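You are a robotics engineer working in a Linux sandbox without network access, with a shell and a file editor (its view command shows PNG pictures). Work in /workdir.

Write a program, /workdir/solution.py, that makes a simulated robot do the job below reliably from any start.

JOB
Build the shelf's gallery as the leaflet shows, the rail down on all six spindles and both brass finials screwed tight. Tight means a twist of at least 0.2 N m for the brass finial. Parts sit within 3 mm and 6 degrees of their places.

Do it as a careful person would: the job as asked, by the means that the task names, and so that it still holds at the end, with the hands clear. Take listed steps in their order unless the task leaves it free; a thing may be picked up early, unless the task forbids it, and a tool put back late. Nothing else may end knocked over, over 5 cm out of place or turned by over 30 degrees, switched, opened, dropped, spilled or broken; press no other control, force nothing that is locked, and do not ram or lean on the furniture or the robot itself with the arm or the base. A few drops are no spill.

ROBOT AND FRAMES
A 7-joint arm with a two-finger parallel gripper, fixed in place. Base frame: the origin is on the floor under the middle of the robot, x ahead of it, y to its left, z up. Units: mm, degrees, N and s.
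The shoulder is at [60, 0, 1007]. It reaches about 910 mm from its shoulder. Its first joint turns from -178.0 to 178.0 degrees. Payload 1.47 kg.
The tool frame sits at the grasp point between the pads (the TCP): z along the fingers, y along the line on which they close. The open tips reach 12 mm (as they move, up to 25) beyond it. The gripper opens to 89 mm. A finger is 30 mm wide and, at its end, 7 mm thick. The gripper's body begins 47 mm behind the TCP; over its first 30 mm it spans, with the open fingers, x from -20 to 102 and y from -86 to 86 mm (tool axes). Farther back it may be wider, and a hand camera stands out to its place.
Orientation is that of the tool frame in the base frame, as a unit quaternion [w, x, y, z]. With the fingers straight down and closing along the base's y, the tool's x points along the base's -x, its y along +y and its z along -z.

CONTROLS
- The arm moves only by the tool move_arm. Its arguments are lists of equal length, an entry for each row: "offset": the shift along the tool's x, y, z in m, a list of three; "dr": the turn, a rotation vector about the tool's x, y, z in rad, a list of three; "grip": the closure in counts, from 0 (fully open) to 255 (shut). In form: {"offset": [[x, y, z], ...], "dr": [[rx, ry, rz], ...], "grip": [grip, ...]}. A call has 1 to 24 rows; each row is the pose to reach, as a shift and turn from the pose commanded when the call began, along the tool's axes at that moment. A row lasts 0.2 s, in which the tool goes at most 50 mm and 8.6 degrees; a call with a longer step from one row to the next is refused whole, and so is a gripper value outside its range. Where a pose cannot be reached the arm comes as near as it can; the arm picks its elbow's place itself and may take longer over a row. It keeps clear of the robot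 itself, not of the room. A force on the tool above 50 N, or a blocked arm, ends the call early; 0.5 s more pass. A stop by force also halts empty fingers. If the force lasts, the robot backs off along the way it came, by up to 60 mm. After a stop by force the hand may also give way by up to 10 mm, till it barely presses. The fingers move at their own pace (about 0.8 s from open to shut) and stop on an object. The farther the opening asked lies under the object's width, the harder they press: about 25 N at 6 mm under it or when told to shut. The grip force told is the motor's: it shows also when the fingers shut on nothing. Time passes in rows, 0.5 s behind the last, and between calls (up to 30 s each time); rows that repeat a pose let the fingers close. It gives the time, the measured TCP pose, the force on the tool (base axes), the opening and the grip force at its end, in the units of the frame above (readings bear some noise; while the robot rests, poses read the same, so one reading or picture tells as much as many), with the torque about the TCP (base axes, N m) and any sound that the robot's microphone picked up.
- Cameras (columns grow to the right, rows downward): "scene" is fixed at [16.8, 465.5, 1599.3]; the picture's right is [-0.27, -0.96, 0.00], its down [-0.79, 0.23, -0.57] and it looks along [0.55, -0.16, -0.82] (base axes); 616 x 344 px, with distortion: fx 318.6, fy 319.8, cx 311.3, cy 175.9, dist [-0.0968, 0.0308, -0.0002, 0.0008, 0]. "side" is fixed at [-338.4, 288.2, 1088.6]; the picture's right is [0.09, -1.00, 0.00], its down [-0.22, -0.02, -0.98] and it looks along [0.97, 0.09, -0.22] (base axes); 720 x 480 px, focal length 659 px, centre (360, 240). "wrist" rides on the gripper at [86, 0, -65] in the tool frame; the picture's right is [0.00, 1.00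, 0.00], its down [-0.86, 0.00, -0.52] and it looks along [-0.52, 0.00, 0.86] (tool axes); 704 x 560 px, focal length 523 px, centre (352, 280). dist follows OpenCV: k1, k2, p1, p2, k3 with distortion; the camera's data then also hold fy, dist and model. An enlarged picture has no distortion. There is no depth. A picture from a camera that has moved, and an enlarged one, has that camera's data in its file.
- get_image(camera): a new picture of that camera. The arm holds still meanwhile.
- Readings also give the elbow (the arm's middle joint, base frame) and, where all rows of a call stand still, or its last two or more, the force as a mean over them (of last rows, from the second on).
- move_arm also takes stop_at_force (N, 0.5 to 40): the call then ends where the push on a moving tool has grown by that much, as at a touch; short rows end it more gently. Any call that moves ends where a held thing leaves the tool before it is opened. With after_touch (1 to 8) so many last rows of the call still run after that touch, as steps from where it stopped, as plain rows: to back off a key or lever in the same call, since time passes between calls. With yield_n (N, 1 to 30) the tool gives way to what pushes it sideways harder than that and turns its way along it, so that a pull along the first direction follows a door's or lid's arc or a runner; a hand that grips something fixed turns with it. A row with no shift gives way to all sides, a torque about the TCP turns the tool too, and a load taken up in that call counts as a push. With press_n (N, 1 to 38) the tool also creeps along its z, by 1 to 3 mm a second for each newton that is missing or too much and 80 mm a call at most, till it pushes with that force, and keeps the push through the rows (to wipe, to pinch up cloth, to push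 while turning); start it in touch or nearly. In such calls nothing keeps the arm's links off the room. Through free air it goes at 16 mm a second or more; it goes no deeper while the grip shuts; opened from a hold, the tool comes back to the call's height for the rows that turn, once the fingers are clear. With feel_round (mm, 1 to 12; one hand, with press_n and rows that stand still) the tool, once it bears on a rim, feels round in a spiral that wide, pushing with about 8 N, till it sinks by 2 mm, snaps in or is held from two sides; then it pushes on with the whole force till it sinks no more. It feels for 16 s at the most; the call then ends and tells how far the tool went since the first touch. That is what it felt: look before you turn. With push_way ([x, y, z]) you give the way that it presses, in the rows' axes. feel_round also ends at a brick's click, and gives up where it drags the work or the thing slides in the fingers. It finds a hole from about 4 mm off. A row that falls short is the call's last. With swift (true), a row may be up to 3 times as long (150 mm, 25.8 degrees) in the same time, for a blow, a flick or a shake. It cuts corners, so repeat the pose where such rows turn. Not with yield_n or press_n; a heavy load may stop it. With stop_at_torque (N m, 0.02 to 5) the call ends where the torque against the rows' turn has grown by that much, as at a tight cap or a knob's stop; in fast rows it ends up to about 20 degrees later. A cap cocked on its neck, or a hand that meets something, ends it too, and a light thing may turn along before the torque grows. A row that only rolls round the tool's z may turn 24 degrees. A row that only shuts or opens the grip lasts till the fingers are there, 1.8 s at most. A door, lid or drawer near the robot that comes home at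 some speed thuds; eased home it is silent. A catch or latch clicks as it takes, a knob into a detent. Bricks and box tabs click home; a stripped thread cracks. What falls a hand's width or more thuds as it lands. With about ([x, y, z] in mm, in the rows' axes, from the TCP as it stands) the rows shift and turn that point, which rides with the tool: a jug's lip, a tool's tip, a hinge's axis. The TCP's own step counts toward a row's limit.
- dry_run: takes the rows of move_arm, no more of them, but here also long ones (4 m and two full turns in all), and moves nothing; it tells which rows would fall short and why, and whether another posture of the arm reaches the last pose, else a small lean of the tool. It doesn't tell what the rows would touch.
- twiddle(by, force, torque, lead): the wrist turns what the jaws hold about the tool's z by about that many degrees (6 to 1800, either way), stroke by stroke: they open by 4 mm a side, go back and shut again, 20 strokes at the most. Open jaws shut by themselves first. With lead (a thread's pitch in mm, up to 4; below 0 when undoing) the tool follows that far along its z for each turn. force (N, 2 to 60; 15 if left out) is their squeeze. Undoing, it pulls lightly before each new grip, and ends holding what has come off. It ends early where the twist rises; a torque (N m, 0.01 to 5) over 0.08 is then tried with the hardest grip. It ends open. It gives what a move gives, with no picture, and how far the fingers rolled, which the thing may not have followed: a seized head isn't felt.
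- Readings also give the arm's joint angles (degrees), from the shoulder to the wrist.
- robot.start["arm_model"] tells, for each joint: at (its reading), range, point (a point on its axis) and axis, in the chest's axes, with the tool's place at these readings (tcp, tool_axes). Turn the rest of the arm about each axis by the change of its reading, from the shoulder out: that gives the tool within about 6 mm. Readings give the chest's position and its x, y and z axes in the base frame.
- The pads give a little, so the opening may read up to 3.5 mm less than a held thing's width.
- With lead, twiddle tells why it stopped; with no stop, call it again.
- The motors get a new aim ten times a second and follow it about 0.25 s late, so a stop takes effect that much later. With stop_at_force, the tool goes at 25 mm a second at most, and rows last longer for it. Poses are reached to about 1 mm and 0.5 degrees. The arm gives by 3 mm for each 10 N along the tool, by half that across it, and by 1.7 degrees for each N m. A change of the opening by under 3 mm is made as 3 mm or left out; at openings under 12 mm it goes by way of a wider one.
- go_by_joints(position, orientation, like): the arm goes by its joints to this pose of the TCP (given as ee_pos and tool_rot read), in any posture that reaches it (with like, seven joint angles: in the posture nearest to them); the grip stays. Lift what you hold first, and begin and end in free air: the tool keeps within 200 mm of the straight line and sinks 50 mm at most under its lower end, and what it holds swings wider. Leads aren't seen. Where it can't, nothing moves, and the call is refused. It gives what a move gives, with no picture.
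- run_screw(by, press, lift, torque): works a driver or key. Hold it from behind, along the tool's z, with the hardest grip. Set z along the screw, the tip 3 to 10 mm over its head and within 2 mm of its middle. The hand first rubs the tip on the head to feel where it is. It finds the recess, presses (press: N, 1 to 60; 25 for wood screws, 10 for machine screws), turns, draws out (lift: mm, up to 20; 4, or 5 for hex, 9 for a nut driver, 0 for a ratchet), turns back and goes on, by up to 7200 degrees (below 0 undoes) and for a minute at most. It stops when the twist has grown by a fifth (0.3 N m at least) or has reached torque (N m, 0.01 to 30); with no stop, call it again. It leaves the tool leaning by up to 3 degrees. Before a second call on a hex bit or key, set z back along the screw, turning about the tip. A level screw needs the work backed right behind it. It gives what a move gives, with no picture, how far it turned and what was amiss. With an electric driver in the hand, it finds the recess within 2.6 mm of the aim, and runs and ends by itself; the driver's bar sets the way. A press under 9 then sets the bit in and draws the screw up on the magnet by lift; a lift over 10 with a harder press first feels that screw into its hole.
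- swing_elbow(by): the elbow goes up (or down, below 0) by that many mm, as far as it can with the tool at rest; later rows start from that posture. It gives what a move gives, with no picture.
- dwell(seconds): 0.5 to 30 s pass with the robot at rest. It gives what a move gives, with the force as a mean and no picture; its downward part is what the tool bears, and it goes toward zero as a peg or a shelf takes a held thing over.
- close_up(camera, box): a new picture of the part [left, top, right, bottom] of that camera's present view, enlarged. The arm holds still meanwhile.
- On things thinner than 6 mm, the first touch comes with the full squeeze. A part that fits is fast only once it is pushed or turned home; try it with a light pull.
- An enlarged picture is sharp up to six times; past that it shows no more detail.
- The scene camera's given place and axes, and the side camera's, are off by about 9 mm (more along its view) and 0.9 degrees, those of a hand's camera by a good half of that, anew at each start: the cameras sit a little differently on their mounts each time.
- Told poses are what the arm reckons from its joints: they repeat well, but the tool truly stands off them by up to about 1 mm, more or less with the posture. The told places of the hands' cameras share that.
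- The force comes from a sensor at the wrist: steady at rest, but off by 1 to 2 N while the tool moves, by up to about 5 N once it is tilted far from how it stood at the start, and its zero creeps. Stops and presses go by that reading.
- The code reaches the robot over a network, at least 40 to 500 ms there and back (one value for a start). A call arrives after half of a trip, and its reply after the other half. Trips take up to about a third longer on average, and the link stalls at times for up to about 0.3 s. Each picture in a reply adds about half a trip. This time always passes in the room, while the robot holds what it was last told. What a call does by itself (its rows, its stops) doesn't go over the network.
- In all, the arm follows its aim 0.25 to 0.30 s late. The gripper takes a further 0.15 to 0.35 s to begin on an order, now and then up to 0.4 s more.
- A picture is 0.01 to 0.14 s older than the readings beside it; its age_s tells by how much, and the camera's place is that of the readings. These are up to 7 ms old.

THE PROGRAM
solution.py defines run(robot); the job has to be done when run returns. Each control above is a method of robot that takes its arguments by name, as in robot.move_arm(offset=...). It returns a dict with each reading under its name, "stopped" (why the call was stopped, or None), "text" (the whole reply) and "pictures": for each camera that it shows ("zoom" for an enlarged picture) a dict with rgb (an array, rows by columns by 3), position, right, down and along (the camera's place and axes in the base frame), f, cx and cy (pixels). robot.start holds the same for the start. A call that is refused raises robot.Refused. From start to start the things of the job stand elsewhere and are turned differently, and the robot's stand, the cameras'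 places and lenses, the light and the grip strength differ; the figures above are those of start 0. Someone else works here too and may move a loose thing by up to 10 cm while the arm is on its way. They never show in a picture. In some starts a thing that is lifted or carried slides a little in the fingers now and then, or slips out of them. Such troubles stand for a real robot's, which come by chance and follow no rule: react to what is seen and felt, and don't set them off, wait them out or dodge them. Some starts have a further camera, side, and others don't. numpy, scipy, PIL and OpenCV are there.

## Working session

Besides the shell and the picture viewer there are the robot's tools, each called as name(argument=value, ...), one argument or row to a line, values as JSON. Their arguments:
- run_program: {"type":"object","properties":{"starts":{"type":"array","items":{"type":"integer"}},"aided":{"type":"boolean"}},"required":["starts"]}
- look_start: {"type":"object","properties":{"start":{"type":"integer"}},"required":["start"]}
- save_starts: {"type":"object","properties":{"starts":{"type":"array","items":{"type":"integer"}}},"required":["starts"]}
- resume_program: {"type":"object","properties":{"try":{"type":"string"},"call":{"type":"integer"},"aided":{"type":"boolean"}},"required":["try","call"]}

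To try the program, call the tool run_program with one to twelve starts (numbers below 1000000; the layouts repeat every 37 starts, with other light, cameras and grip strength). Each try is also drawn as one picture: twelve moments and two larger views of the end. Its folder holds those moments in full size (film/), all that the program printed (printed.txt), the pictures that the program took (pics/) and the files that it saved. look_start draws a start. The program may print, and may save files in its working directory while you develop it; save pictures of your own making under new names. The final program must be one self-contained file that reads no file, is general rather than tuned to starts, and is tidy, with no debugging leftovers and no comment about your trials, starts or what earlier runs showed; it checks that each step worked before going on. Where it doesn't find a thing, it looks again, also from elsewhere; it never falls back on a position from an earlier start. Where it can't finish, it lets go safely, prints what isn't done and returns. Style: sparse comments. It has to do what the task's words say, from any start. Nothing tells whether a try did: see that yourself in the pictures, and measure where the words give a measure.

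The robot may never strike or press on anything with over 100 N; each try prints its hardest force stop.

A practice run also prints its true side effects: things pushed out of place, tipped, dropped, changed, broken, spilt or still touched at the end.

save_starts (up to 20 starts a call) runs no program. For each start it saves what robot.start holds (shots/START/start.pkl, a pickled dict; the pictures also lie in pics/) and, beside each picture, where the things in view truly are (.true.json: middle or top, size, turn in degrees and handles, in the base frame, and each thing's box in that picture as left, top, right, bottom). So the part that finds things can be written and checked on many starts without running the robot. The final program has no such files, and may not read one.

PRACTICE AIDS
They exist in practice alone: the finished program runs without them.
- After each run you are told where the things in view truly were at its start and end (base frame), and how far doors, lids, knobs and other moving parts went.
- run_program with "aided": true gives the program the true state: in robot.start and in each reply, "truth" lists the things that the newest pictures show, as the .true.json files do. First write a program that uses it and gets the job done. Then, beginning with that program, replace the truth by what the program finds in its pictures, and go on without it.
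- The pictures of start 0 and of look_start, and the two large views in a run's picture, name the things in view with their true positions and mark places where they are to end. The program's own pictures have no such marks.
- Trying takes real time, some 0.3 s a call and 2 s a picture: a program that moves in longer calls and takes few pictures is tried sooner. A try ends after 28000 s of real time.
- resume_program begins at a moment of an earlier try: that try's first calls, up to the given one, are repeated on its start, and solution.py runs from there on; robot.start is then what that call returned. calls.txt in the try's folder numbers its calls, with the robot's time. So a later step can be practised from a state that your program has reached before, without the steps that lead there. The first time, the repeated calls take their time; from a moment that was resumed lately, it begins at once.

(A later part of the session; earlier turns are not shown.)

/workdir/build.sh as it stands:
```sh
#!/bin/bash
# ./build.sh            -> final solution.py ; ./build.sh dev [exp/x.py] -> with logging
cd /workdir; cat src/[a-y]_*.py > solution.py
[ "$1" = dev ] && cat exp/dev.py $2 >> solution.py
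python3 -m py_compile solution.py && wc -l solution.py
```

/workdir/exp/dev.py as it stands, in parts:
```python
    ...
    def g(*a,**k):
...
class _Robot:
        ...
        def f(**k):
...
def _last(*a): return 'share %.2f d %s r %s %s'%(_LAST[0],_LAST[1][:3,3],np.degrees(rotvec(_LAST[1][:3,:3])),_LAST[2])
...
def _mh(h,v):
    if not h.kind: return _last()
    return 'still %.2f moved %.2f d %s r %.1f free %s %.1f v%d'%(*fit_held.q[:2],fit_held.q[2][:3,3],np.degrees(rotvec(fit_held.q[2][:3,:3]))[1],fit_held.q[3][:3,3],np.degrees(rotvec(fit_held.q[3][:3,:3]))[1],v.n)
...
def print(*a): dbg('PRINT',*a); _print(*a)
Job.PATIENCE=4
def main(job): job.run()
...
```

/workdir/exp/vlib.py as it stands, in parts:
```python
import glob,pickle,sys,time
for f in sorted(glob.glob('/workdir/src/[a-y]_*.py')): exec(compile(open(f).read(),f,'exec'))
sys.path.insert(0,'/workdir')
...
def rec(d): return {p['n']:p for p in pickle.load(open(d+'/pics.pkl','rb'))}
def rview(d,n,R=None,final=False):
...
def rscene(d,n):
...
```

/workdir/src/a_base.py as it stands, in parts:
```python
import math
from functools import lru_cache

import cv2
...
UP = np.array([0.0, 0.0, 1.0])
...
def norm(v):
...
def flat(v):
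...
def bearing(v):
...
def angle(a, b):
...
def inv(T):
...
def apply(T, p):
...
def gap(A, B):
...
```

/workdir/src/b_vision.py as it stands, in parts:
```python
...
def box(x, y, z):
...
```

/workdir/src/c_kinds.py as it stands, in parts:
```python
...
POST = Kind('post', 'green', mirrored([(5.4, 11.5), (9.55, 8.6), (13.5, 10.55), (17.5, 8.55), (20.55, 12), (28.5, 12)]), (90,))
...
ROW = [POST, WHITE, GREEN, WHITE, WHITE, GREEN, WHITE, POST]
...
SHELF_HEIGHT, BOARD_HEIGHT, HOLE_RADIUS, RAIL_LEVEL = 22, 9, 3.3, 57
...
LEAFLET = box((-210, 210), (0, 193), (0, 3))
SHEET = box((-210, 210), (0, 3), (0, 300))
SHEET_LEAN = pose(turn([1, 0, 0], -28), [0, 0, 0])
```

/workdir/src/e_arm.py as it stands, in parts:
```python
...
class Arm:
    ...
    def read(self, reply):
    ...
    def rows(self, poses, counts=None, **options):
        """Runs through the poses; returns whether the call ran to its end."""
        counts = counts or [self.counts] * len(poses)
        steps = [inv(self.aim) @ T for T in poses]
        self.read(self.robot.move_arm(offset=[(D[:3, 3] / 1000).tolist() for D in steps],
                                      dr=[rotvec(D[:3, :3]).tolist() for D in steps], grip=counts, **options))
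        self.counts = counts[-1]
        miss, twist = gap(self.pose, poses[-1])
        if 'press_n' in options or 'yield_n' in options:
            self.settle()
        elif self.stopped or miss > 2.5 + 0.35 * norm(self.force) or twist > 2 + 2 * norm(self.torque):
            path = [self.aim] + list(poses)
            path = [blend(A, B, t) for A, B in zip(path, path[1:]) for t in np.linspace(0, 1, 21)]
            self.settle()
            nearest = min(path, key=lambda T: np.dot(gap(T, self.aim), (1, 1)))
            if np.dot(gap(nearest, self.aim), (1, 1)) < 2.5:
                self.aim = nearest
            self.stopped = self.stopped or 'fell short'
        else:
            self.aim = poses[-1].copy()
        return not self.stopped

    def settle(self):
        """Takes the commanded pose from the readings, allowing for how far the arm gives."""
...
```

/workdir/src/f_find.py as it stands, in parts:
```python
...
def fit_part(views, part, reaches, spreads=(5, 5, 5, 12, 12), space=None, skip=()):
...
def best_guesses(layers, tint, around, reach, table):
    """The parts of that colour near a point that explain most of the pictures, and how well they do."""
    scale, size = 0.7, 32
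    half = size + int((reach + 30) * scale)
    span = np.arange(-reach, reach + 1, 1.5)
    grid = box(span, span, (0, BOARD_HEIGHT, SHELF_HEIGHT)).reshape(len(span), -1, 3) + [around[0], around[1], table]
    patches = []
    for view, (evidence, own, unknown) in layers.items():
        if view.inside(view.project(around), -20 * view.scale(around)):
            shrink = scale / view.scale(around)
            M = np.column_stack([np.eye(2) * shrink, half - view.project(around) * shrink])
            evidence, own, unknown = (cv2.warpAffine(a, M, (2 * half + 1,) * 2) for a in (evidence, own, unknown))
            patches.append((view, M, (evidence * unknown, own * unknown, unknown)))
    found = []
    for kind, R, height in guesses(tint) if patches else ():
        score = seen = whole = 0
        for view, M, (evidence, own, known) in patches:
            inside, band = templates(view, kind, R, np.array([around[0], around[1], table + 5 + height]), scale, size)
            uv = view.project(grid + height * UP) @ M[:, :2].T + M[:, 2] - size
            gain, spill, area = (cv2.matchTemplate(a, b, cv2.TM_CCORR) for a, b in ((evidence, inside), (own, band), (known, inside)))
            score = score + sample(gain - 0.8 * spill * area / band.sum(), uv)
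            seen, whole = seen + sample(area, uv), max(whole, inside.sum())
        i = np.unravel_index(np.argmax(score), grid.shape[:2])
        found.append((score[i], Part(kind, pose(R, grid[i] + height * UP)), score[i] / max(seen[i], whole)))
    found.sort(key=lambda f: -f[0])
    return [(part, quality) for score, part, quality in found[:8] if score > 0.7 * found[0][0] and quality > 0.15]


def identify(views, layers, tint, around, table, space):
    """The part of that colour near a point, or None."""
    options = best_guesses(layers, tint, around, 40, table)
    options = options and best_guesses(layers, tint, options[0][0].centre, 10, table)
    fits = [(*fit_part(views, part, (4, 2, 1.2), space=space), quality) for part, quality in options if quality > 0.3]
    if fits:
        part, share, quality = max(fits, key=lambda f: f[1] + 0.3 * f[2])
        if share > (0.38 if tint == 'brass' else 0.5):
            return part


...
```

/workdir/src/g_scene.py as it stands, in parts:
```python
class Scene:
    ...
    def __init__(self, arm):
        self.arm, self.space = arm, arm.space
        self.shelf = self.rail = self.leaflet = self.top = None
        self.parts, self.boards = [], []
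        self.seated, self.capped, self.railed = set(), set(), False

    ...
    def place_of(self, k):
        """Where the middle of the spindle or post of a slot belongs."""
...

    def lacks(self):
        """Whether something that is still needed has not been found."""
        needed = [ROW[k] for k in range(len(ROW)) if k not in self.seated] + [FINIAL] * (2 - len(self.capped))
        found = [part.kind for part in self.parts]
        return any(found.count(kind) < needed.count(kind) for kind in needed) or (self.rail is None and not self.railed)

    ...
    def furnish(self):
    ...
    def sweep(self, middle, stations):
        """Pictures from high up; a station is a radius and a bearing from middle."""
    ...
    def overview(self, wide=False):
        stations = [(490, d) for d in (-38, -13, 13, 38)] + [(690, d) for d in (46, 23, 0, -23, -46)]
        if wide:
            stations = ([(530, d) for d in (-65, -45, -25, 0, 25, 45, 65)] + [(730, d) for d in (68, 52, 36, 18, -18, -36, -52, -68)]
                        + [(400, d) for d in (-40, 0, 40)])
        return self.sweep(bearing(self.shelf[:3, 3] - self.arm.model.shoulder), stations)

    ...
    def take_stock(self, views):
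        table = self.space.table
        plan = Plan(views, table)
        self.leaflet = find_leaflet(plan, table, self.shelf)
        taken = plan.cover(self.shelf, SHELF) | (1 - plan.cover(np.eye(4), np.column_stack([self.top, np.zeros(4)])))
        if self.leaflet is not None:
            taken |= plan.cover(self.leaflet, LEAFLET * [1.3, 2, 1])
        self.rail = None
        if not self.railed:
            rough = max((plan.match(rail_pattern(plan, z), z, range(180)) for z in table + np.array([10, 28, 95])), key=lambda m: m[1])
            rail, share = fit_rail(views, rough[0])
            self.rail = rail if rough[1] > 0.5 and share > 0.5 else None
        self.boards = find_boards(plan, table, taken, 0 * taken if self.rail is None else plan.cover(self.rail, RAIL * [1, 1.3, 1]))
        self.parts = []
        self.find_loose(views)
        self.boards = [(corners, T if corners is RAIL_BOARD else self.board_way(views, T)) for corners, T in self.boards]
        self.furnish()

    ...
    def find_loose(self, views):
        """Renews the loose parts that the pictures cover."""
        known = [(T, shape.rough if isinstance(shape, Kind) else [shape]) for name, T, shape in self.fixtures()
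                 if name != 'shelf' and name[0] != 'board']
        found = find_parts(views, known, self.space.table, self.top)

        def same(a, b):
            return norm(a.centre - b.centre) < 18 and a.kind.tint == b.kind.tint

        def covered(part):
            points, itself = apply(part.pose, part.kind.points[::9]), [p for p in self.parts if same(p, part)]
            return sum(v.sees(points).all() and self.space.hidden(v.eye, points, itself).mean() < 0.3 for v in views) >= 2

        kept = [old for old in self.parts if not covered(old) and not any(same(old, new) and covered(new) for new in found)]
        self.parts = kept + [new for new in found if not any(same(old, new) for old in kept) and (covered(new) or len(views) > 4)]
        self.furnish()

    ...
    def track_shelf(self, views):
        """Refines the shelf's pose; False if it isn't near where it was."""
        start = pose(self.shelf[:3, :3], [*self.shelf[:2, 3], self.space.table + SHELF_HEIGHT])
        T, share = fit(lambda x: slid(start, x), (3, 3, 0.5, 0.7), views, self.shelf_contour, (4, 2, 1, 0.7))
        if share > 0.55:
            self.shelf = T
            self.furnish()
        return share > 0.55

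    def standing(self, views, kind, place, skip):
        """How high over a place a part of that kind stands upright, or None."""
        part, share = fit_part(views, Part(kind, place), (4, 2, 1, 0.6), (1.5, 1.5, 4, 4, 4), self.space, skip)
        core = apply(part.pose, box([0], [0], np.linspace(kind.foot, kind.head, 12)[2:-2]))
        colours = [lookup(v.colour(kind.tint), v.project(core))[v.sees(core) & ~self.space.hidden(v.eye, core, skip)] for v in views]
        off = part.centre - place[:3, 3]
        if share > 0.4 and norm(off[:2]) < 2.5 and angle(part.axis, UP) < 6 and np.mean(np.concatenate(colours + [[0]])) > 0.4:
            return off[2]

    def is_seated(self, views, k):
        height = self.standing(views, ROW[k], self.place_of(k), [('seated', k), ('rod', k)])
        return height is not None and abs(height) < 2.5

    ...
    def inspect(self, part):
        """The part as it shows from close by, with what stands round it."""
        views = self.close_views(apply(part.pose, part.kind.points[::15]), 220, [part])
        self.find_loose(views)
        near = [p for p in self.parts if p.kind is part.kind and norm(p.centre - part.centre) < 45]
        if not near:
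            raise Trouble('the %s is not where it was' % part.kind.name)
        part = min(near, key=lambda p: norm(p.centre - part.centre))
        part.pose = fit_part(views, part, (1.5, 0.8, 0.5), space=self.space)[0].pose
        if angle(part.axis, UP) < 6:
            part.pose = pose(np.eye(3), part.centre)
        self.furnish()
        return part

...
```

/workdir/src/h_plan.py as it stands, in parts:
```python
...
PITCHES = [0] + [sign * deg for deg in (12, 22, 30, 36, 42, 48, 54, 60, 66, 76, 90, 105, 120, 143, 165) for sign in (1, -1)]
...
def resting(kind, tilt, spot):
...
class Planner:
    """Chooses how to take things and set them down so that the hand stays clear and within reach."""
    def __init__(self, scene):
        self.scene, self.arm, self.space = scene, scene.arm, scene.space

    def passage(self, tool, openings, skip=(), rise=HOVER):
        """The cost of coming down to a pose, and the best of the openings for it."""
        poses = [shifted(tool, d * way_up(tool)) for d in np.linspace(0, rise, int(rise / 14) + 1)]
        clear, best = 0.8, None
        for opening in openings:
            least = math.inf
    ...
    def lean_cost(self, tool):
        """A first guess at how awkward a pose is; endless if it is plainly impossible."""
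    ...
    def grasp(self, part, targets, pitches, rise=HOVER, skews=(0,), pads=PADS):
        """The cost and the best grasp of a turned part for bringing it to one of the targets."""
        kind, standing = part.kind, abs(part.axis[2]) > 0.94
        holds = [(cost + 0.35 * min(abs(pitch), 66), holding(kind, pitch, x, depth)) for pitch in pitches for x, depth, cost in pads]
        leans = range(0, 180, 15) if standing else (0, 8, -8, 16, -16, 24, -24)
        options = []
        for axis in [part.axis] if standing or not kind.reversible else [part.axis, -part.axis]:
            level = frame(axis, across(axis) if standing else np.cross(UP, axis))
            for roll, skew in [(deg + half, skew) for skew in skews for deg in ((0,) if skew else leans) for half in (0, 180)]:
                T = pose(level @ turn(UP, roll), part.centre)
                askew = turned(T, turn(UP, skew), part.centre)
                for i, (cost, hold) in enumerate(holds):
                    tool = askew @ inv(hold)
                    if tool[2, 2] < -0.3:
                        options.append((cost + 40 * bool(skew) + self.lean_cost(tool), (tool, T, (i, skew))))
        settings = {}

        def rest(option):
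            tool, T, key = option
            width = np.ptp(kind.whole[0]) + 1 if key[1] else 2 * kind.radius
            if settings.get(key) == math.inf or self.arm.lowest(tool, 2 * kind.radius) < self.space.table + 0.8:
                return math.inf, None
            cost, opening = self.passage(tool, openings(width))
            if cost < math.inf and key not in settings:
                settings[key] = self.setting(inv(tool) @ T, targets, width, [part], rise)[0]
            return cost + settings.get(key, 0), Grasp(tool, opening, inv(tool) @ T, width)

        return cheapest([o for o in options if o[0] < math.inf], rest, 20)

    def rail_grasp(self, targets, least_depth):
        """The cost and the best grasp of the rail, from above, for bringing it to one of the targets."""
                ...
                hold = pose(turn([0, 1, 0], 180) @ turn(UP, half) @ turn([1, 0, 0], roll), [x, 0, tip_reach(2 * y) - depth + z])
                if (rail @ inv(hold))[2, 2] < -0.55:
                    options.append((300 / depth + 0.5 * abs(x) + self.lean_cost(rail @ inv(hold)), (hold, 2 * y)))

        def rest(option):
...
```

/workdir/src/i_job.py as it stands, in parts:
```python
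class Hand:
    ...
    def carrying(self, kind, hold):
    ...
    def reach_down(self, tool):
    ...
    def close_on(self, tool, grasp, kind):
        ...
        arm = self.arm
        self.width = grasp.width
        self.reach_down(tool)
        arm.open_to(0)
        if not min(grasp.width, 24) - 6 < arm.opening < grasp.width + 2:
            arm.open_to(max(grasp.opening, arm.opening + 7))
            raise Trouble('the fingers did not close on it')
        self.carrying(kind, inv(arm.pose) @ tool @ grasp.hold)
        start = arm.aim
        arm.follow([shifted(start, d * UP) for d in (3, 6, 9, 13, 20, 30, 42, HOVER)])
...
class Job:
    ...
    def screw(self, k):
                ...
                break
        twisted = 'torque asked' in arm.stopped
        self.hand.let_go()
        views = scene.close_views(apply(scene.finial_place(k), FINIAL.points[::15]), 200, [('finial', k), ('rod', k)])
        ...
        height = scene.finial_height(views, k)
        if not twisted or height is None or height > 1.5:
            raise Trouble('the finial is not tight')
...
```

View /workdir/v/a.png

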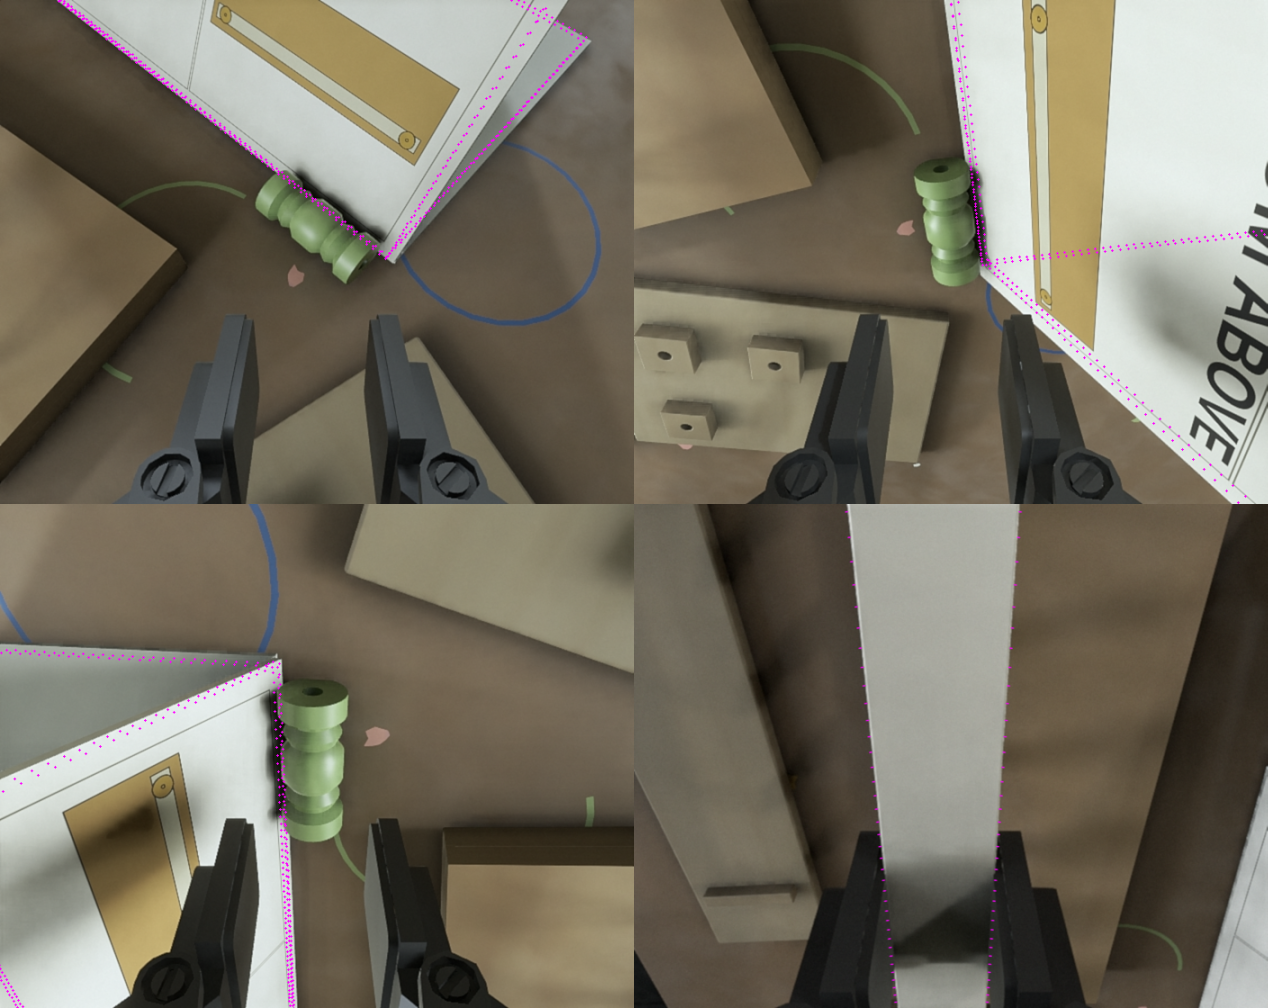

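```bash
cd /workdir && cat > ed.py <<'EOF'
def sub(f,a,b):
    p='/workdir/src/'+f+'.py' if '/' not in f else f; s=open(p).read()
    assert s.count(a)==1,(f,s.count(a),a[:60]); open(p,'w').write(s.replace(a,b))
def between(f,a,b,new):
    p='/workdir/src/'+f+'.py'; s=open(p).read(); i=s.index(a); j=s.index(b,i); open(p,'w').write(s[:i]+new+s[j:])
EOF
python3 - <<'EOF'
from ed import *
sub('f_find',"""    fits = [(*fit_part(views, part, (4, 2, 1.2), space=space), quality) for part, quality in options if quality > 0.3]
    if fits:
        part, share, quality = max(fits, key=lambda f: f[1] + 0.3 * f[2])
        if share > (0.38 if tint == 'brass' else 0.5):
            return part
""","""    fits = [(*fit_part(views, part, (4, 2, 1.2), space=space), quality) for part, quality in options]
    fits = [(share + 0.3 * quality, part) for part, share, quality in fits
            if share > (0.38 if tint == 'brass' else 0.5) + 1.2 * max(0, 0.35 - quality)]
    return max(fits, key=lambda f: f[0])[1] if fits else None
""")
sub('f_find',"""        i = np.unravel_index(np.argmax(score), grid.shape[:2])
""","""        if kind.pegged and R[2, 2] == 1:
            score = score * (grid[..., 2] == table + BOARD_HEIGHT)
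        i = np.unravel_index(np.argmax(score), grid.shape[:2])
""")
sub('c_kinds',"SHEET = box((-210, 210), (0, 3), (0, 300))","SHEET = box((-213, 213), (-6, 3), (0, 300))")
sub('g_scene',"""        self.parts, self.boards = [], []
""","""        self.parts, self.boards, self.doubts = [], [], []
        self.surveys = 0
""")
sub('g_scene',"found = [part.kind for part in self.parts]","found = [part.kind for part in self.parts if not self.doubted(part)]")
sub('g_scene',"""    def lacks(self):""","""    def doubted(self, part):
        return any(norm(flat(part.centre - P)) < 30 for P in self.doubts)

    def lacks(self):""")
sub('g_scene',"""        return self.sweep(bearing(self.shelf[:3, 3] - self.arm.model.shoulder), stations)""",
"""        aside = (0, 5, -5, 9, -9)[self.surveys % 5]
        self.surveys += 1
        return self.sweep(bearing(self.shelf[:3, 3] - self.arm.model.shoulder) + aside, stations)""")
sub('g_scene',"""        self.parts = []
        self.find_loose(views)""","""        self.find_loose(views)""")
sub('g_scene',"""        kept = [old for old in self.parts if not covered(old) and not any(same(old, new) and covered(new) for new in found)]
""","""        def gone(part):
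            if any(norm(part.centre - T[:3, 3]) < 10 for T, _ in known) or any(same(part, new) and covered(new) for new in found):
                return True
            return covered(part) and fit_part(views, part, (2, 1.2), (1, 1, 1, 3, 3), self.space)[1] < 0.65

        kept = [old for old in self.parts if not gone(old)]
""")
sub('g_scene',"""        if not near:
            raise""","""        if not near:
            self.doubts.append(part.centre)
            raise""")
sub('g_scene',"""        if share > 0.55:
            self.shelf = T
            self.furnish()
        return share > 0.55""","""        found = share > (0.4 if self.railed else 0.5)
        if found:
            self.shelf = T
            self.furnish()
        return found""")
sub('g_scene',"core = apply(part.pose, box([0], [0], np.linspace(kind.foot, kind.head, 12)[2:-2]))",
 "core = apply(part.pose, kind.points[np.abs(kind.points[:, 2]) < kind.head][::5] * 0.6)")
sub('g_scene',"""    def is_seated(self, views, k):
        height = self.standing(views, ROW[k], self.place_of(k), [('seated', k), ('rod', k)])
        return height is not None and abs(height) < 2.5""","""    def is_seated(self, views, k):
        height = self.standing(views, ROW[k], self.place_of(k), [('seated', k), ('rod', k)])
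        return height is not None and abs(height) < 4.5""")
between('e_arm',"        miss, twist = gap(self.pose, poses[-1])","            path = [self.aim] + list(poses)","""        miss, twist = gap(self.pose, poses[-1])
        short = max(gap(self.aim, poses[-1])) > 0.01 and (miss > 2.5 + 0.35 * norm(self.force) or twist > 2 + 2 * norm(self.torque))
        if 'press_n' in options or 'yield_n' in options:
            self.settle()
        elif self.stopped or short:
""")
sub('e_arm',"""            self.stopped = self.stopped or 'fell short'
""","""            self.stopped = self.stopped or 'fell short' * (miss > 6 or twist > 4)
""")
sub('h_plan',"""        self.scene, self.arm, self.space = scene, scene.arm, scene.space
""","""        self.scene, self.arm, self.space = scene, scene.arm, scene.space
        self.failed = []

    def mistrust(self, tool):
        \"\"\"The cost of grasps like those that have failed.\"\"\"
        return sum(35 * (norm(T[:3, 3] - tool[:3, 3]) < 35 and abs(T[:3, 1] @ tool[:3, 1]) > 0.9) for T in self.failed)
""")
sub('h_plan',"options.append((cost + 40 * bool(skew) + self.lean_cost(tool), (tool, T, (i, skew))))","options.append((cost + 40 * bool(skew) + self.lean_cost(tool) + self.mistrust(tool), (tool, T, (i, skew))))")
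sub('h_plan',"""                if (rail @ inv(hold))[2, 2] < -0.55:
                    options.append((300 / depth + 0.5 * abs(x) + self.lean_cost(rail @ inv(hold)), (hold, 2 * y)))""",
"""                tool = rail @ inv(hold)
                if tool[2, 2] < -0.55:
                    options.append((300 / depth + 0.5 * abs(x) + self.lean_cost(tool) + self.mistrust(tool), (hold, 2 * y)))""")
sub('i_job',"""        self.width = grasp.width
        self.reach_down(tool)
""","""        self.width = grasp.width
        self.planner.failed.append(tool)
        self.reach_down(tool)
""")
sub('i_job',"""        self.carrying(kind, inv(arm.pose) @ tool @ grasp.hold)
""","""        self.planner.failed.pop()
        self.carrying(kind, inv(arm.pose) @ tool @ grasp.hold)
""")
sub('i_job',"""        twisted = 'torque asked' in arm.stopped
""","""        slipped = re.search(r'at about ([\\d.]+) N m', arm.stopped)
        twist = float(slipped[1]) if slipped else self.TIGHT * ('torque asked' in arm.stopped)
""")
sub('i_job',"if not twisted or height is None","if twist < 0.23 or height is None")
sub('a_base',"import math\n","import math\nimport re\n")
sub('/workdir/exp/dev.py',"    if not h.kind: return _last()","    if not h.kind: return 'rail hold %s pitch %.1f'%(h.hold[:3,3],90-angle(h.hold[:3,0],UP))")
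sub('/workdir/exp/dev.py',"Job.PATIENCE=4","Job.PATIENCE=6")
EOF
grep -n "failed\b" src/h_plan.py src/i_job.py | head; cat > exp/x.py <<'EOF'
exec(open('exp/vlib.py').read())
d='runs/024_start9'; R=rec(d)
vs=[rview(d,n,R) for n in range(272,289,2)]
sc=rscene(d,272); sc.parts=[]; t=time.time(); sc.find_loose(vs); print([(p.kind.name,p.centre) for p in sc.parts],time.time()-t)
d='runs/024_start16'; sc=rscene(d,291); pl=Planner(sc); part=[p for p in sc.parts if p.kind is POST][0]
spots=pl.spots(part.centre,[part]); lying = [(cost, resting(POST, tilt, P)) for cost, P in spots[:2] for tilt in (76, -76, 104, -104)]
t=time.time(); c,g=pl.grasp(part, lying, PITCHES, skews=(0, 30, -30, 50, -50, 90)); print(c,g and (g.tool,g.width,g.opening),time.time()-t)
EOF
python3 exp/x.py; cat exp/t_survey.py
```

```text
src/h_plan.py:54:        self.failed = []
src/h_plan.py:57:        """The cost of grasps like those that have failed."""
src/h_plan.py:58:        return sum(35 * (norm(T[:3, 3] - tool[:3, 3]) < 35 and abs(T[:3, 1] @ tool[:3, 1]) > 0.9) for T in self.failed)
src/i_job.py:32:        self.planner.failed.append(tool)
src/i_job.py:38:        self.planner.failed.pop()
[('finial', array([110.53, 492.17, 752.58])), ('finial', array([537.63, -38.93, 751.51])), ('white spindle', array([106.87, 742.48, 789.73])), ('white spindle', array([168.63, 519.9 , 787.3 ]))] 4.8045971393585205
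142.9291150780561 (array([[  0.57,   0.65,   0.51, 695.22],
       [  0.48,  -0.76,   0.43, 285.01],
       [  0.67,  -0.  ,  -0.74, 771.37],
       [  0.  ,   0.  ,   0.  ,   1.  ]]), np.float64(58.0), np.float64(72.0)) 1.6547832489013672
exec(open('exp/vlib.py').read())
for s,d in list(SETS.items())[:10]:
    L,S=ba_lens(s); V=load(d,'survey',L); t=truth(s); table=S[2,3]-22; t0=time.time()
    plan=Plan(V,table); lf=find_leaflet(plan,table,S); top=find_table(plan,table)
    R,sc=plan.match(rail_pattern(plan,table+16),table+16,range(0,180,1)); t1=time.time()
    R,sh=fit_rail(V,R,(0,45,90,135)); t2=time.time()
    taken=plan.cover(S,SHELF)|(1-plan.cover(np.eye(4),np.column_stack([top,np.zeros(4)])))|(plan.cover(lf,LEAFLET*[1.3,2,1]) if lf is not None else 0)
    B=[b for _,b in find_boards(plan,table,taken,plan.cover(R,RAIL*[1,1.3,1]))]; t3=time.time()
    tb=[x for x in t if 'board' in x['name'] and 'pine' not in x['name']]
    print(s,'boards',np.array(plan.q).ravel(),[None if b is None else round(min(norm(flat(b[:3,3]-x['centre'])) for x in tb),1) for b in B],top.round().ravel())
    known=[(R,[RAIL])]+[(shifted(S,apply(S,SLOTS[k])-S[:3,3]),ROD.rough) for k in (0,7)]+([(lf@SHEET_LEAN,[SHEET]),(lf,[LEAFLET])] if lf is not None else [])
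    P=find_parts(V,known,table,top); t4=time.time()
    o=[]
    for p in P:
        c=apply(p.pose,[0,0,-3.15 if p.kind is FINIAL else 0]); x=min(t,key=lambda x:norm(c-x['centre'])); e=norm(c-x['centre']); tl=angle(p.axis,UP); tl=min(tl,180-tl) if p.kind.reversible else tl
        if e>3.5 or abs(tl-x['tilt'])>5 or p.q[0]<.45 or p.q[1]<.6: o.append('%s%s %.1f/%.0f(%.2f %.2f)'%(p.kind.name[0],'' if p.kind.name.split()[0] in x['name'] else '!!',e,tl-x['tilt'],*p.q)+(str(c.round()) if e>20 else ''))
    print('   ',len(P),' '.join(o),'t %.1f'%(t4-t3))
```

```bash
cd /workdir
./build.sh dev
```

```text
2137 solution.py
```

run_program(
  starts=[16,7,24,12,29,1,23,30],
  aided=true,
)

```text
start 16: the program ran to its end; ended at 1016 s after 376 calls; force stops 0; side effects: none; picture: runs/025_start16/film.png
truly, at the start (base frame, mm): pine shelf board middle [442.0, 378.0, 791.0], turned -42.0 degrees; white gallery spindle middle [127.0, 559.0, 787.0], turned -45.0 degrees; green gallery spindle middle [177.0, 509.0, 787.0], turned -45.0 degrees; white gallery spindle middle [169.0, 601.0, 787.0], turned -45.0 degrees; gallery post middle [156.0, 675.0, 768.0], turned 12.0 degrees; white gallery spindle middle [611.0, 134.0, 787.0], turned -66.0 degrees; green gallery spindle middle [640.0, 70.0, 787.0], turned -66.0 degrees; white gallery spindle middle [666.0, 158.0, 787.0], turned -66.0 degrees; gallery post middle [733.0, 85.0, 777.0], turned -66.0 degrees; gallery rail middle [284.0, 311.0, 763.0], turned 129.0 degrees; brass finial middle [214.0, 594.0, 761.0], turned -41.0 degrees; brass finial middle [585.0, -10.0, 752.0], turned 165.0 degrees; rail board middle [306.0, 263.0, 748.0], turned -53.0 degrees
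truly, at the end (base frame, mm): pine shelf board middle [443.0, 374.0, 791.0], turned -43.0 degrees; white gallery spindle middle [401.0, 366.0, 790.0], turned -87.0 degrees; green gallery spindle middle [362.0, 401.0, 790.0], turned -73.0 degrees; white gallery spindle middle [324.0, 437.0, 790.0], turned -42.0 degrees; gallery post middle [286.0, 472.0, 790.0], turned -6.0 degrees; white gallery spindle middle [515.0, 260.0, 790.0], turned -62.0 degrees; green gallery spindle middle [477.0, 295.0, 790.0], turned -38.0 degrees; white gallery spindle middle [439.0, 331.0, 790.0], turned -32.0 degrees; gallery post middle [552.0, 225.0, 790.0], turned -36.0 degrees; gallery rail middle [419.0, 349.0, 825.0], turned 137.0 degrees; brass finial middle [285.0, 472.0, 847.0], turned -6.0 degrees; brass finial middle [553.0, 225.0, 847.0], turned 106.0 degrees; spindle board middle [191.0, 573.0, 749.0], turned -45.0 degrees; rail board middle [306.0, 263.0, 748.0], turned -53.0 degrees; shelf leaflet middle [667.0, 489.0, 873.0], turned -49.0 degrees
the gallery is built

start 7: the program ran to its end; ended at 1443 s after 517 calls; force stops 0; side effects: none; picture: runs/025_start7/film.png
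truly, at the start (base frame, mm): pine shelf board middle [463.0, 323.0, 791.0], turned 150.0 degrees; white gallery spindle middle [127.0, 488.0, 787.0], turned -45.0 degrees; green gallery spindle middle [177.0, 438.0, 787.0], turned -45.0 degrees; white gallery spindle middle [170.0, 530.0, 787.0], turned -45.0 degrees; gallery post middle [216.0, 647.0, 768.0], turned -44.0 degrees; white gallery spindle middle [538.0, 2.0, 787.0], turned -52.0 degrees; green gallery spindle middle [582.0, -53.0, 787.0], turned -52.0 degrees; white gallery spindle middle [586.0, 39.0, 787.0], turned -52.0 degrees; gallery post middle [714.0, 25.0, 777.0], turned 21.0 degrees; gallery rail middle [262.0, 259.0, 763.0], turned 133.0 degrees; brass finial middle [163.0, 653.0, 752.0], turned -58.0 degrees; brass finial middle [656.0, -63.0, 754.0], turned -57.0 degrees; rail board middle [331.0, 204.0, 748.0], turned -43.0 degrees; spindle board middle [191.0, 502.0, 749.0], turned -45.0 degrees
truly, at the end (base frame, mm): pine shelf board middle [462.0, 322.0, 791.0], turned 150.0 degrees; white gallery spindle middle [457.0, 366.0, 790.0], turned -75.0 degrees; green gallery spindle middle [412.0, 392.0, 790.0], turned -75.0 degrees; white gallery spindle middle [367.0, 418.0, 790.0], turned -91.0 degrees; gallery post middle [322.0, 444.0, 790.0], turned -52.0 degrees; white gallery spindle middle [502.0, 340.0, 790.0], turned -21.0 degrees; green gallery spindle middle [547.0, 313.0, 790.0], turned -17.0 degrees; white gallery spindle middle [591.0, 287.0, 790.0], turned -20.0 degrees; gallery post middle [636.0, 261.0, 790.0], turned 52.0 degrees; gallery rail middle [479.0, 353.0, 825.0], turned 150.0 degrees; brass finial middle [322.0, 444.0, 847.0], turned 69.0 degrees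; brass finial middle [637.0, 261.0, 847.0], turned 6.0 degrees; spindle board middle [191.0, 502.0, 749.0], turned -45.0 degrees; shelf leaflet middle [593.0, 534.0, 873.0], turned -44.0 degrees; rail board middle [331.0, 204.0, 748.0], turned -43.0 degrees
looking again: the finial has moved
looking again: it slipped out of the fingers
looking again: the arm was stopped: the held thing left the tool; the commanded pose is now the measured one
the gallery is built

start 24: the program ran to its end; ended at 1026 s after 392 calls; force stops 0; side effects: none; picture: runs/025_start24/film.png
truly, at the start (base frame, mm): pine shelf board middle [567.0, 372.0, 791.0], turned -45.0 degrees; white gallery spindle middle [268.0, 559.0, 787.0], turned -45.0 degrees; green gallery spindle middle [318.0, 509.0, 787.0], turned -45.0 degrees; white gallery spindle middle [311.0, 601.0, 787.0], turned -45.0 degrees; gallery post middle [190.0, 565.0, 768.0], turned 142.0 degrees; white gallery spindle middle [664.0, 52.0, 787.0], turned -45.0 degrees; green gallery spindle middle [714.0, 3.0, 787.0], turned -45.0 degrees; white gallery spindle middle [706.0, 95.0, 787.0], turned -45.0 degrees; gallery post middle [806.0, 111.0, 777.0], turned -63.0 degrees; gallery rail middle [485.0, 254.0, 763.0], turned 139.0 degrees; brass finial middle [341.0, 623.0, 761.0], turned -152.0 degrees; brass finial middle [888.0, 86.0, 752.0], turned 159.0 degrees; spindle board middle [332.0, 573.0, 749.0], turned -45.0 degrees
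truly, at the end (base frame, mm): pine shelf board middle [565.0, 370.0, 791.0], turned -45.0 degrees; white gallery spindle middle [522.0, 364.0, 790.0], turned -75.0 degrees; green gallery spindle middle [486.0, 401.0, 790.0], turned -60.0 degrees; white gallery spindle middle [449.0, 438.0, 790.0], turned -31.0 degrees; gallery post middle [412.0, 475.0, 790.0], turned 127.0 degrees; white gallery spindle middle [631.0, 252.0, 790.0], turned -30.0 degrees; green gallery spindle middle [595.0, 290.0, 790.0], turned -15.0 degrees; white gallery spindle middle [558.0, 327.0, 790.0], turned -30.0 degrees; gallery post middle [668.0, 216.0, 790.0], turned -32.0 degrees; gallery rail middle [541.0, 345.0, 825.0], turned 134.0 degrees; brass finial middle [413.0, 475.0, 847.0], turned 106.0 degrees; brass finial middle [668.0, 215.0, 847.0], turned -74.0 degrees; spindle board middle [332.0, 573.0, 749.0], turned -45.0 degrees; rail board middle [514.0, 222.0, 748.0], turned -32.0 degrees
the gallery is built

start 12: the program ran to its end; ended at 1224 s after 532 calls; force stops 0; side effects: none; picture: runs/025_start12/film.png
truly, at the start (base frame, mm): pine shelf board middle [530.0, 322.0, 791.0], turned -46.0 degrees; white gallery spindle middle [198.0, 488.0, 787.0], turned -45.0 degrees; green gallery spindle middle [247.0, 439.0, 787.0], turned -45.0 degrees; white gallery spindle middle [240.0, 530.0, 787.0], turned -45.0 degrees; gallery post middle [217.0, 615.0, 751.0], turned -135.0 degrees; white gallery spindle middle [654.0, 31.0, 787.0], turned -43.0 degrees; green gallery spindle middle [705.0, -17.0, 787.0], turned -43.0 degrees; white gallery spindle middle [695.0, 74.0, 787.0], turned -43.0 degrees; gallery post middle [592.0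, 51.0, 768.0], turned 154.0 degrees; gallery rail middle [378.0, 150.0, 751.0], turned 136.0 degrees; brass finial middle [357.0, 604.0, 752.0], turned -7.0 degrees; brass finial middle [856.0, 45.0, 752.0], turned -58.0 degrees; rail board middle [445.0, 169.0, 748.0], turned -41.0 degrees; baluster board middle [717.0, 47.0, 749.0], turned -43.0 degrees
truly, at the end (base frame, mm): pine shelf board middle [527.0, 327.0, 791.0], turned -46.0 degrees; white gallery spindle middle [484.0, 322.0, 790.0], turned -76.0 degrees; green gallery spindle middle [448.0, 360.0, 790.0], turned -61.0 degrees; white gallery spindle middle [411.0, 396.0, 790.0], turned -46.0 degrees; gallery post middle [376.0, 434.0, 790.0], turned 157.0 degrees; white gallery spindle middle [519.0, 284.0, 790.0], turned -16.0 degrees; green gallery spindle middle [555.0, 246.0, 790.0], turned -16.0 degrees; white gallery spindle middle [592.0, 209.0, 790.0], turned -31.0 degrees; gallery post middle [627.0, 172.0, 790.0], turned 171.0 degrees; gallery rail middle [502.0, 303.0, 825.0], turned -46.0 degrees; brass finial middle [376.0, 434.0, 847.0], turned -58.0 degrees; brass finial middle [627.0, 171.0, 847.0], turned -75.0 degrees; spindle board middle [260.0, 503.0, 749.0], turned -45.0 degrees; rail board middle [445.0, 169.0, 748.0], turned -41.0 degrees; shelf leaflet middle [774.0, 439.0, 873.0], turned -41.0 degrees
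looking again: the arm was stopped: the held thing left the tool; the commanded pose is now the measured one
the gallery is built

start 29: the program ran to its end; ended at 1228 s after 512 calls; force stops 0; side effects: none; picture: runs/025_start29/film.png
truly, at the start (base frame, mm): pine shelf board middle [468.0, 321.0, 791.0], turned -43.0 degrees; white gallery spindle middle [225.0, 558.0, 787.0], turned -43.0 degrees; green gallery spindle middle [276.0, 510.0, 787.0], turned -43.0 degrees; white gallery spindle middle [266.0, 602.0, 787.0], turned -43.0 degrees; gallery post middle [228.0, 512.0, 777.0], turned 52.0 degrees; white gallery spindle middle [615.0, 71.0, 787.0], turned -45.0 degrees; green gallery spindle middle [665.0, 21.0, 787.0], turned -45.0 degrees; white gallery spindle middle [658.0, 113.0, 787.0], turned -45.0 degrees; gallery post middle [749.0, 193.0, 768.0], turned -134.0 degrees; gallery rail middle [378.0, 134.0, 746.0], turned -47.0 degrees; brass finial middle [222.0, 643.0, 752.0], turned 163.0 degrees; brass finial middle [638.0, -53.0, 752.0], turned -104.0 degrees; baluster board middle [679.0, 85.0, 749.0], turned -45.0 degrees; rail board middle [359.0, 234.0, 748.0], turned -47.0 degrees
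truly, at the end (base frame, mm): pine shelf board middle [469.0, 316.0, 791.0], turned -43.0 degrees; white gallery spindle middle [351.0, 379.0, 790.0], turned -41.0 degrees; green gallery spindle middle [389.0, 344.0, 790.0], turned -57.0 degrees; white gallery spindle middle [426.0, 308.0, 790.0], turned -49.0 degrees; gallery post middle [312.0, 415.0, 790.0], turned 39.0 degrees; white gallery spindle middle [464.0, 272.0, 790.0], turned -14.0 degrees; green gallery spindle middle [502.0, 237.0, 790.0], turned -14.0 degrees; white gallery spindle middle [540.0, 201.0, 790.0], turned -43.0 degrees; gallery post middle [578.0, 166.0, 790.0], turned -111.0 degrees; gallery rail middle [446.0, 291.0, 825.0], turned -43.0 degrees; brass finial middle [312.0, 415.0, 847.0], turned 45.0 degrees; brass finial middle [578.0, 166.0, 847.0], turned 6.0 degrees; spindle board middle [288.0, 574.0, 749.0], turned -43.0 degrees; rail board middle [359.0, 233.0, 748.0], turned -47.0 degrees; shelf leaflet middle [698.0, 490.0, 873.0], turned -52.0 degrees
the gallery is built

start 1: the program ran to its end; ended at 938 s after 566 calls; force stops 0; side effects: gallery spindle3 on the floor; picture: runs/025_start1/film.png
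truly, at the start (base frame, mm): pine shelf board middle [519.0, 396.0, 791.0], turned -49.0 degrees; white gallery spindle middle [237.0, 610.0, 787.0], turned -21.0 degrees; green gallery spindle middle [302.0, 585.0, 787.0], turned -21.0 degrees; white gallery spindle middle [258.0, 666.0, 787.0], turned -21.0 degrees; gallery post middle [332.0, 621.0, 777.0], turned -155.0 degrees; white gallery spindle middle [708.0, 82.0, 787.0], turned -35.0 degrees; green gallery spindle middle [766.0, 42.0, 787.0], turned -35.0 degrees; white gallery spindle middle [742.0, 131.0, 787.0], turned -35.0 degrees; gallery post middle [879.0, 146.0, 777.0], turned 20.0 degrees; gallery rail middle [394.0, 263.0, 763.0], turned -62.0 degrees; brass finial middle [107.0, 610.0, 752.0], turned 173.0 degrees; brass finial middle [785.0, 113.0, 761.0], turned 83.0 degrees; rail board middle [395.0, 245.0, 748.0], turned -48.0 degrees
truly, at the end (base frame, mm): pine shelf board middle [519.0, 388.0, 791.0], turned -50.0 degrees; white gallery spindle middle [408.0, 466.0, 790.0], turned -28.0 degrees; green gallery spindle middle [442.0, 427.0, 790.0], turned -42.0 degrees; white gallery spindle middle [475.0, 386.0, 790.0], turned -57.0 degrees; gallery post middle [376.0, 506.0, 790.0], turned -159.0 degrees; white gallery spindle middle [673.0, -413.0, 8.0], turned -65.0 degrees; green gallery spindle middle [542.0, 305.0, 790.0], turned -11.0 degrees; white gallery spindle middle [575.0, 266.0, 790.0], turned -22.0 degrees; gallery post middle [608.0, 225.0, 790.0], turned -178.0 degrees; gallery rail middle [394.0, 263.0, 763.0], turned -62.0 degrees; brass finial middle [107.0, 610.0, 752.0], turned 173.0 degrees; brass finial middle [783.0, 113.0, 761.0], turned 160.0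 degrees
looking again: the arm was stopped: the held thing left the tool; the commanded pose is now the measured one
looking again: the post does not stand in its place
looking again: a white spindle is missing
looking again: a white spindle is missing
looking again: the white spindle is not where it was
looking again: a white spindle is missing
looking again: a white spindle is missing
not done: white spindle 5 is not in its place; the rail is not down; finial 1 is not tight; finial 2 is not tight

start 23: the program ran to its end; ended at 1092 s after 467 calls; force stops 0; side effects: none; picture: runs/025_start23/film.png
truly, at the start (base frame, mm): pine shelf board middle [486.0, 403.0, 791.0], turned -45.0 degrees; white gallery spindle middle [162.0, 594.0, 787.0], turned -45.0 degrees; green gallery spindle middle [212.0, 545.0, 787.0], turned -45.0 degrees; white gallery spindle middle [205.0, 636.0, 787.0], turned -45.0 degrees; gallery post middle [355.0, 609.0, 768.0], turned -137.0 degrees; white gallery spindle middle [615.0, 142.0, 787.0], turned -45.0 degrees; green gallery spindle middle [665.0, 92.0, 787.0], turned -45.0 degrees; white gallery spindle middle [658.0, 184.0, 787.0], turned -45.0 degrees; gallery post middle [593.0, 42.0, 751.0], turned -42.0 degrees; gallery rail middle [325.0, 314.0, 762.0], turned -30.0 degrees; brass finial middle [291.0, 712.0, 752.0], turned 167.0 degrees; brass finial middle [757.0, 274.0, 752.0], turned -94.0 degrees; spindle board middle [226.0, 608.0, 749.0], turned -45.0 degrees; rail board middle [368.0, 297.0, 748.0], turned -45.0 degrees
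truly, at the end (base frame, mm): pine shelf board middle [482.0, 402.0, 791.0], turned -46.0 degrees; white gallery spindle middle [439.0, 396.0, 790.0], turned -75.0 degrees; green gallery spindle middle [402.0, 433.0, 790.0], turned -75.0 degrees; white gallery spindle middle [366.0, 470.0, 790.0], turned -46.0 degrees; gallery post middle [330.0, 507.0, 790.0], turned -144.0 degrees; white gallery spindle middle [475.0, 359.0, 790.0], turned -16.0 degrees; green gallery spindle middle [511.0, 321.0, 790.0], turned -31.0 degrees; white gallery spindle middle [547.0, 284.0, 790.0], turned -46.0 degrees; gallery post middle [585.0, 247.0, 790.0], turned 37.0 degrees; gallery rail middle [457.0, 378.0, 825.0], turned -46.0 degrees; brass finial middle [330.0, 508.0, 847.0], turned 30.0 degrees; brass finial middle [584.0, 247.0, 847.0], turned -139.0 degrees; spindle board middle [226.0, 608.0, 749.0], turned -45.0 degrees; rail board middle [368.0, 297.0, 748.0], turned -45.0 degrees; shelf leaflet middle [678.0, 608.0, 873.0], turned -45.0 degrees
truly, parts that move: work light switch turns from -10 (shut) to 10 (open) degrees: -10 at the start, -10 to -10 on the way, -10 at the end
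looking again: the white spindle is not where it was
looking again: the finial has moved
the gallery is built

start 30: the program ran to its end; ended at 1750 s after 786 calls; force stops 0; side effects: none; picture: runs/025_start30/film.png
truly, at the start (base frame, mm): pine shelf board middle [415.0, 435.0, 791.0], turned -37.0 degrees; white gallery spindle middle [101.0, 624.0, 787.0], turned -47.0 degrees; green gallery spindle middle [149.0, 573.0, 787.0], turned -47.0 degrees; white gallery spindle middle [145.0, 665.0, 787.0], turned -47.0 degrees; gallery post middle [-5.0, 548.0, 768.0], turned -45.0 degrees; white gallery spindle middle [527.0, 137.0, 787.0], turned -41.0 degrees; green gallery spindle middle [580.0, 91.0, 787.0], turned -41.0 degrees; white gallery spindle middle [567.0, 182.0, 787.0], turned -41.0 degrees; gallery post middle [756.0, 178.0, 768.0], turned 23.0 degrees; gallery rail middle [276.0, 309.0, 763.0], turned -41.0 degrees; brass finial middle [62.0, 674.0, 754.0], turned 122.0 degrees; brass finial middle [606.0, 64.0, 761.0], turned 74.0 degrees; rail board middle [276.0, 309.0, 748.0], turned -41.0 degrees; shelf leaflet middle [566.0, 660.0, 873.0], turned -35.0 degrees; baluster board middle [590.0, 155.0, 749.0], turned -41.0 degrees
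truly, at the end (base frame, mm): pine shelf board middle [413.0, 437.0, 791.0], turned -38.0 degrees; white gallery spindle middle [371.0, 426.0, 790.0], turned -83.0 degrees; green gallery spindle middle [330.0, 457.0, 790.0], turned -70.0 degrees; white gallery spindle middle [289.0, 489.0, 790.0], turned -69.0 degrees; gallery post middle [248.0, 520.0, 790.0], turned -68.0 degrees; white gallery spindle middle [495.0, 330.0, 790.0], turned -34.0 degrees; green gallery spindle middle [453.0, 362.0, 790.0], turned -17.0 degrees; white gallery spindle middle [413.0, 394.0, 790.0], turned -2.0 degrees; gallery post middle [536.0, 299.0, 790.0], turned 46.0 degrees; gallery rail middle [392.0, 410.0, 825.0], turned -38.0 degrees; brass finial middle [248.0, 521.0, 847.0], turned 86.0 degrees; brass finial middle [536.0, 298.0, 847.0], turned 151.0 degrees; spindle board middle [165.0, 637.0, 749.0], turned -47.0 degrees; rail board middle [276.0, 309.0, 748.0], turned -41.0 degrees; shelf leaflet middle [566.0, 660.0, 873.0], turned -35.0 degrees
looking again: the rail does not go down
looking again: the rail does not go down
looking again: the rail does not go down
looking again: the rail does not go down
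the gallery is built
```

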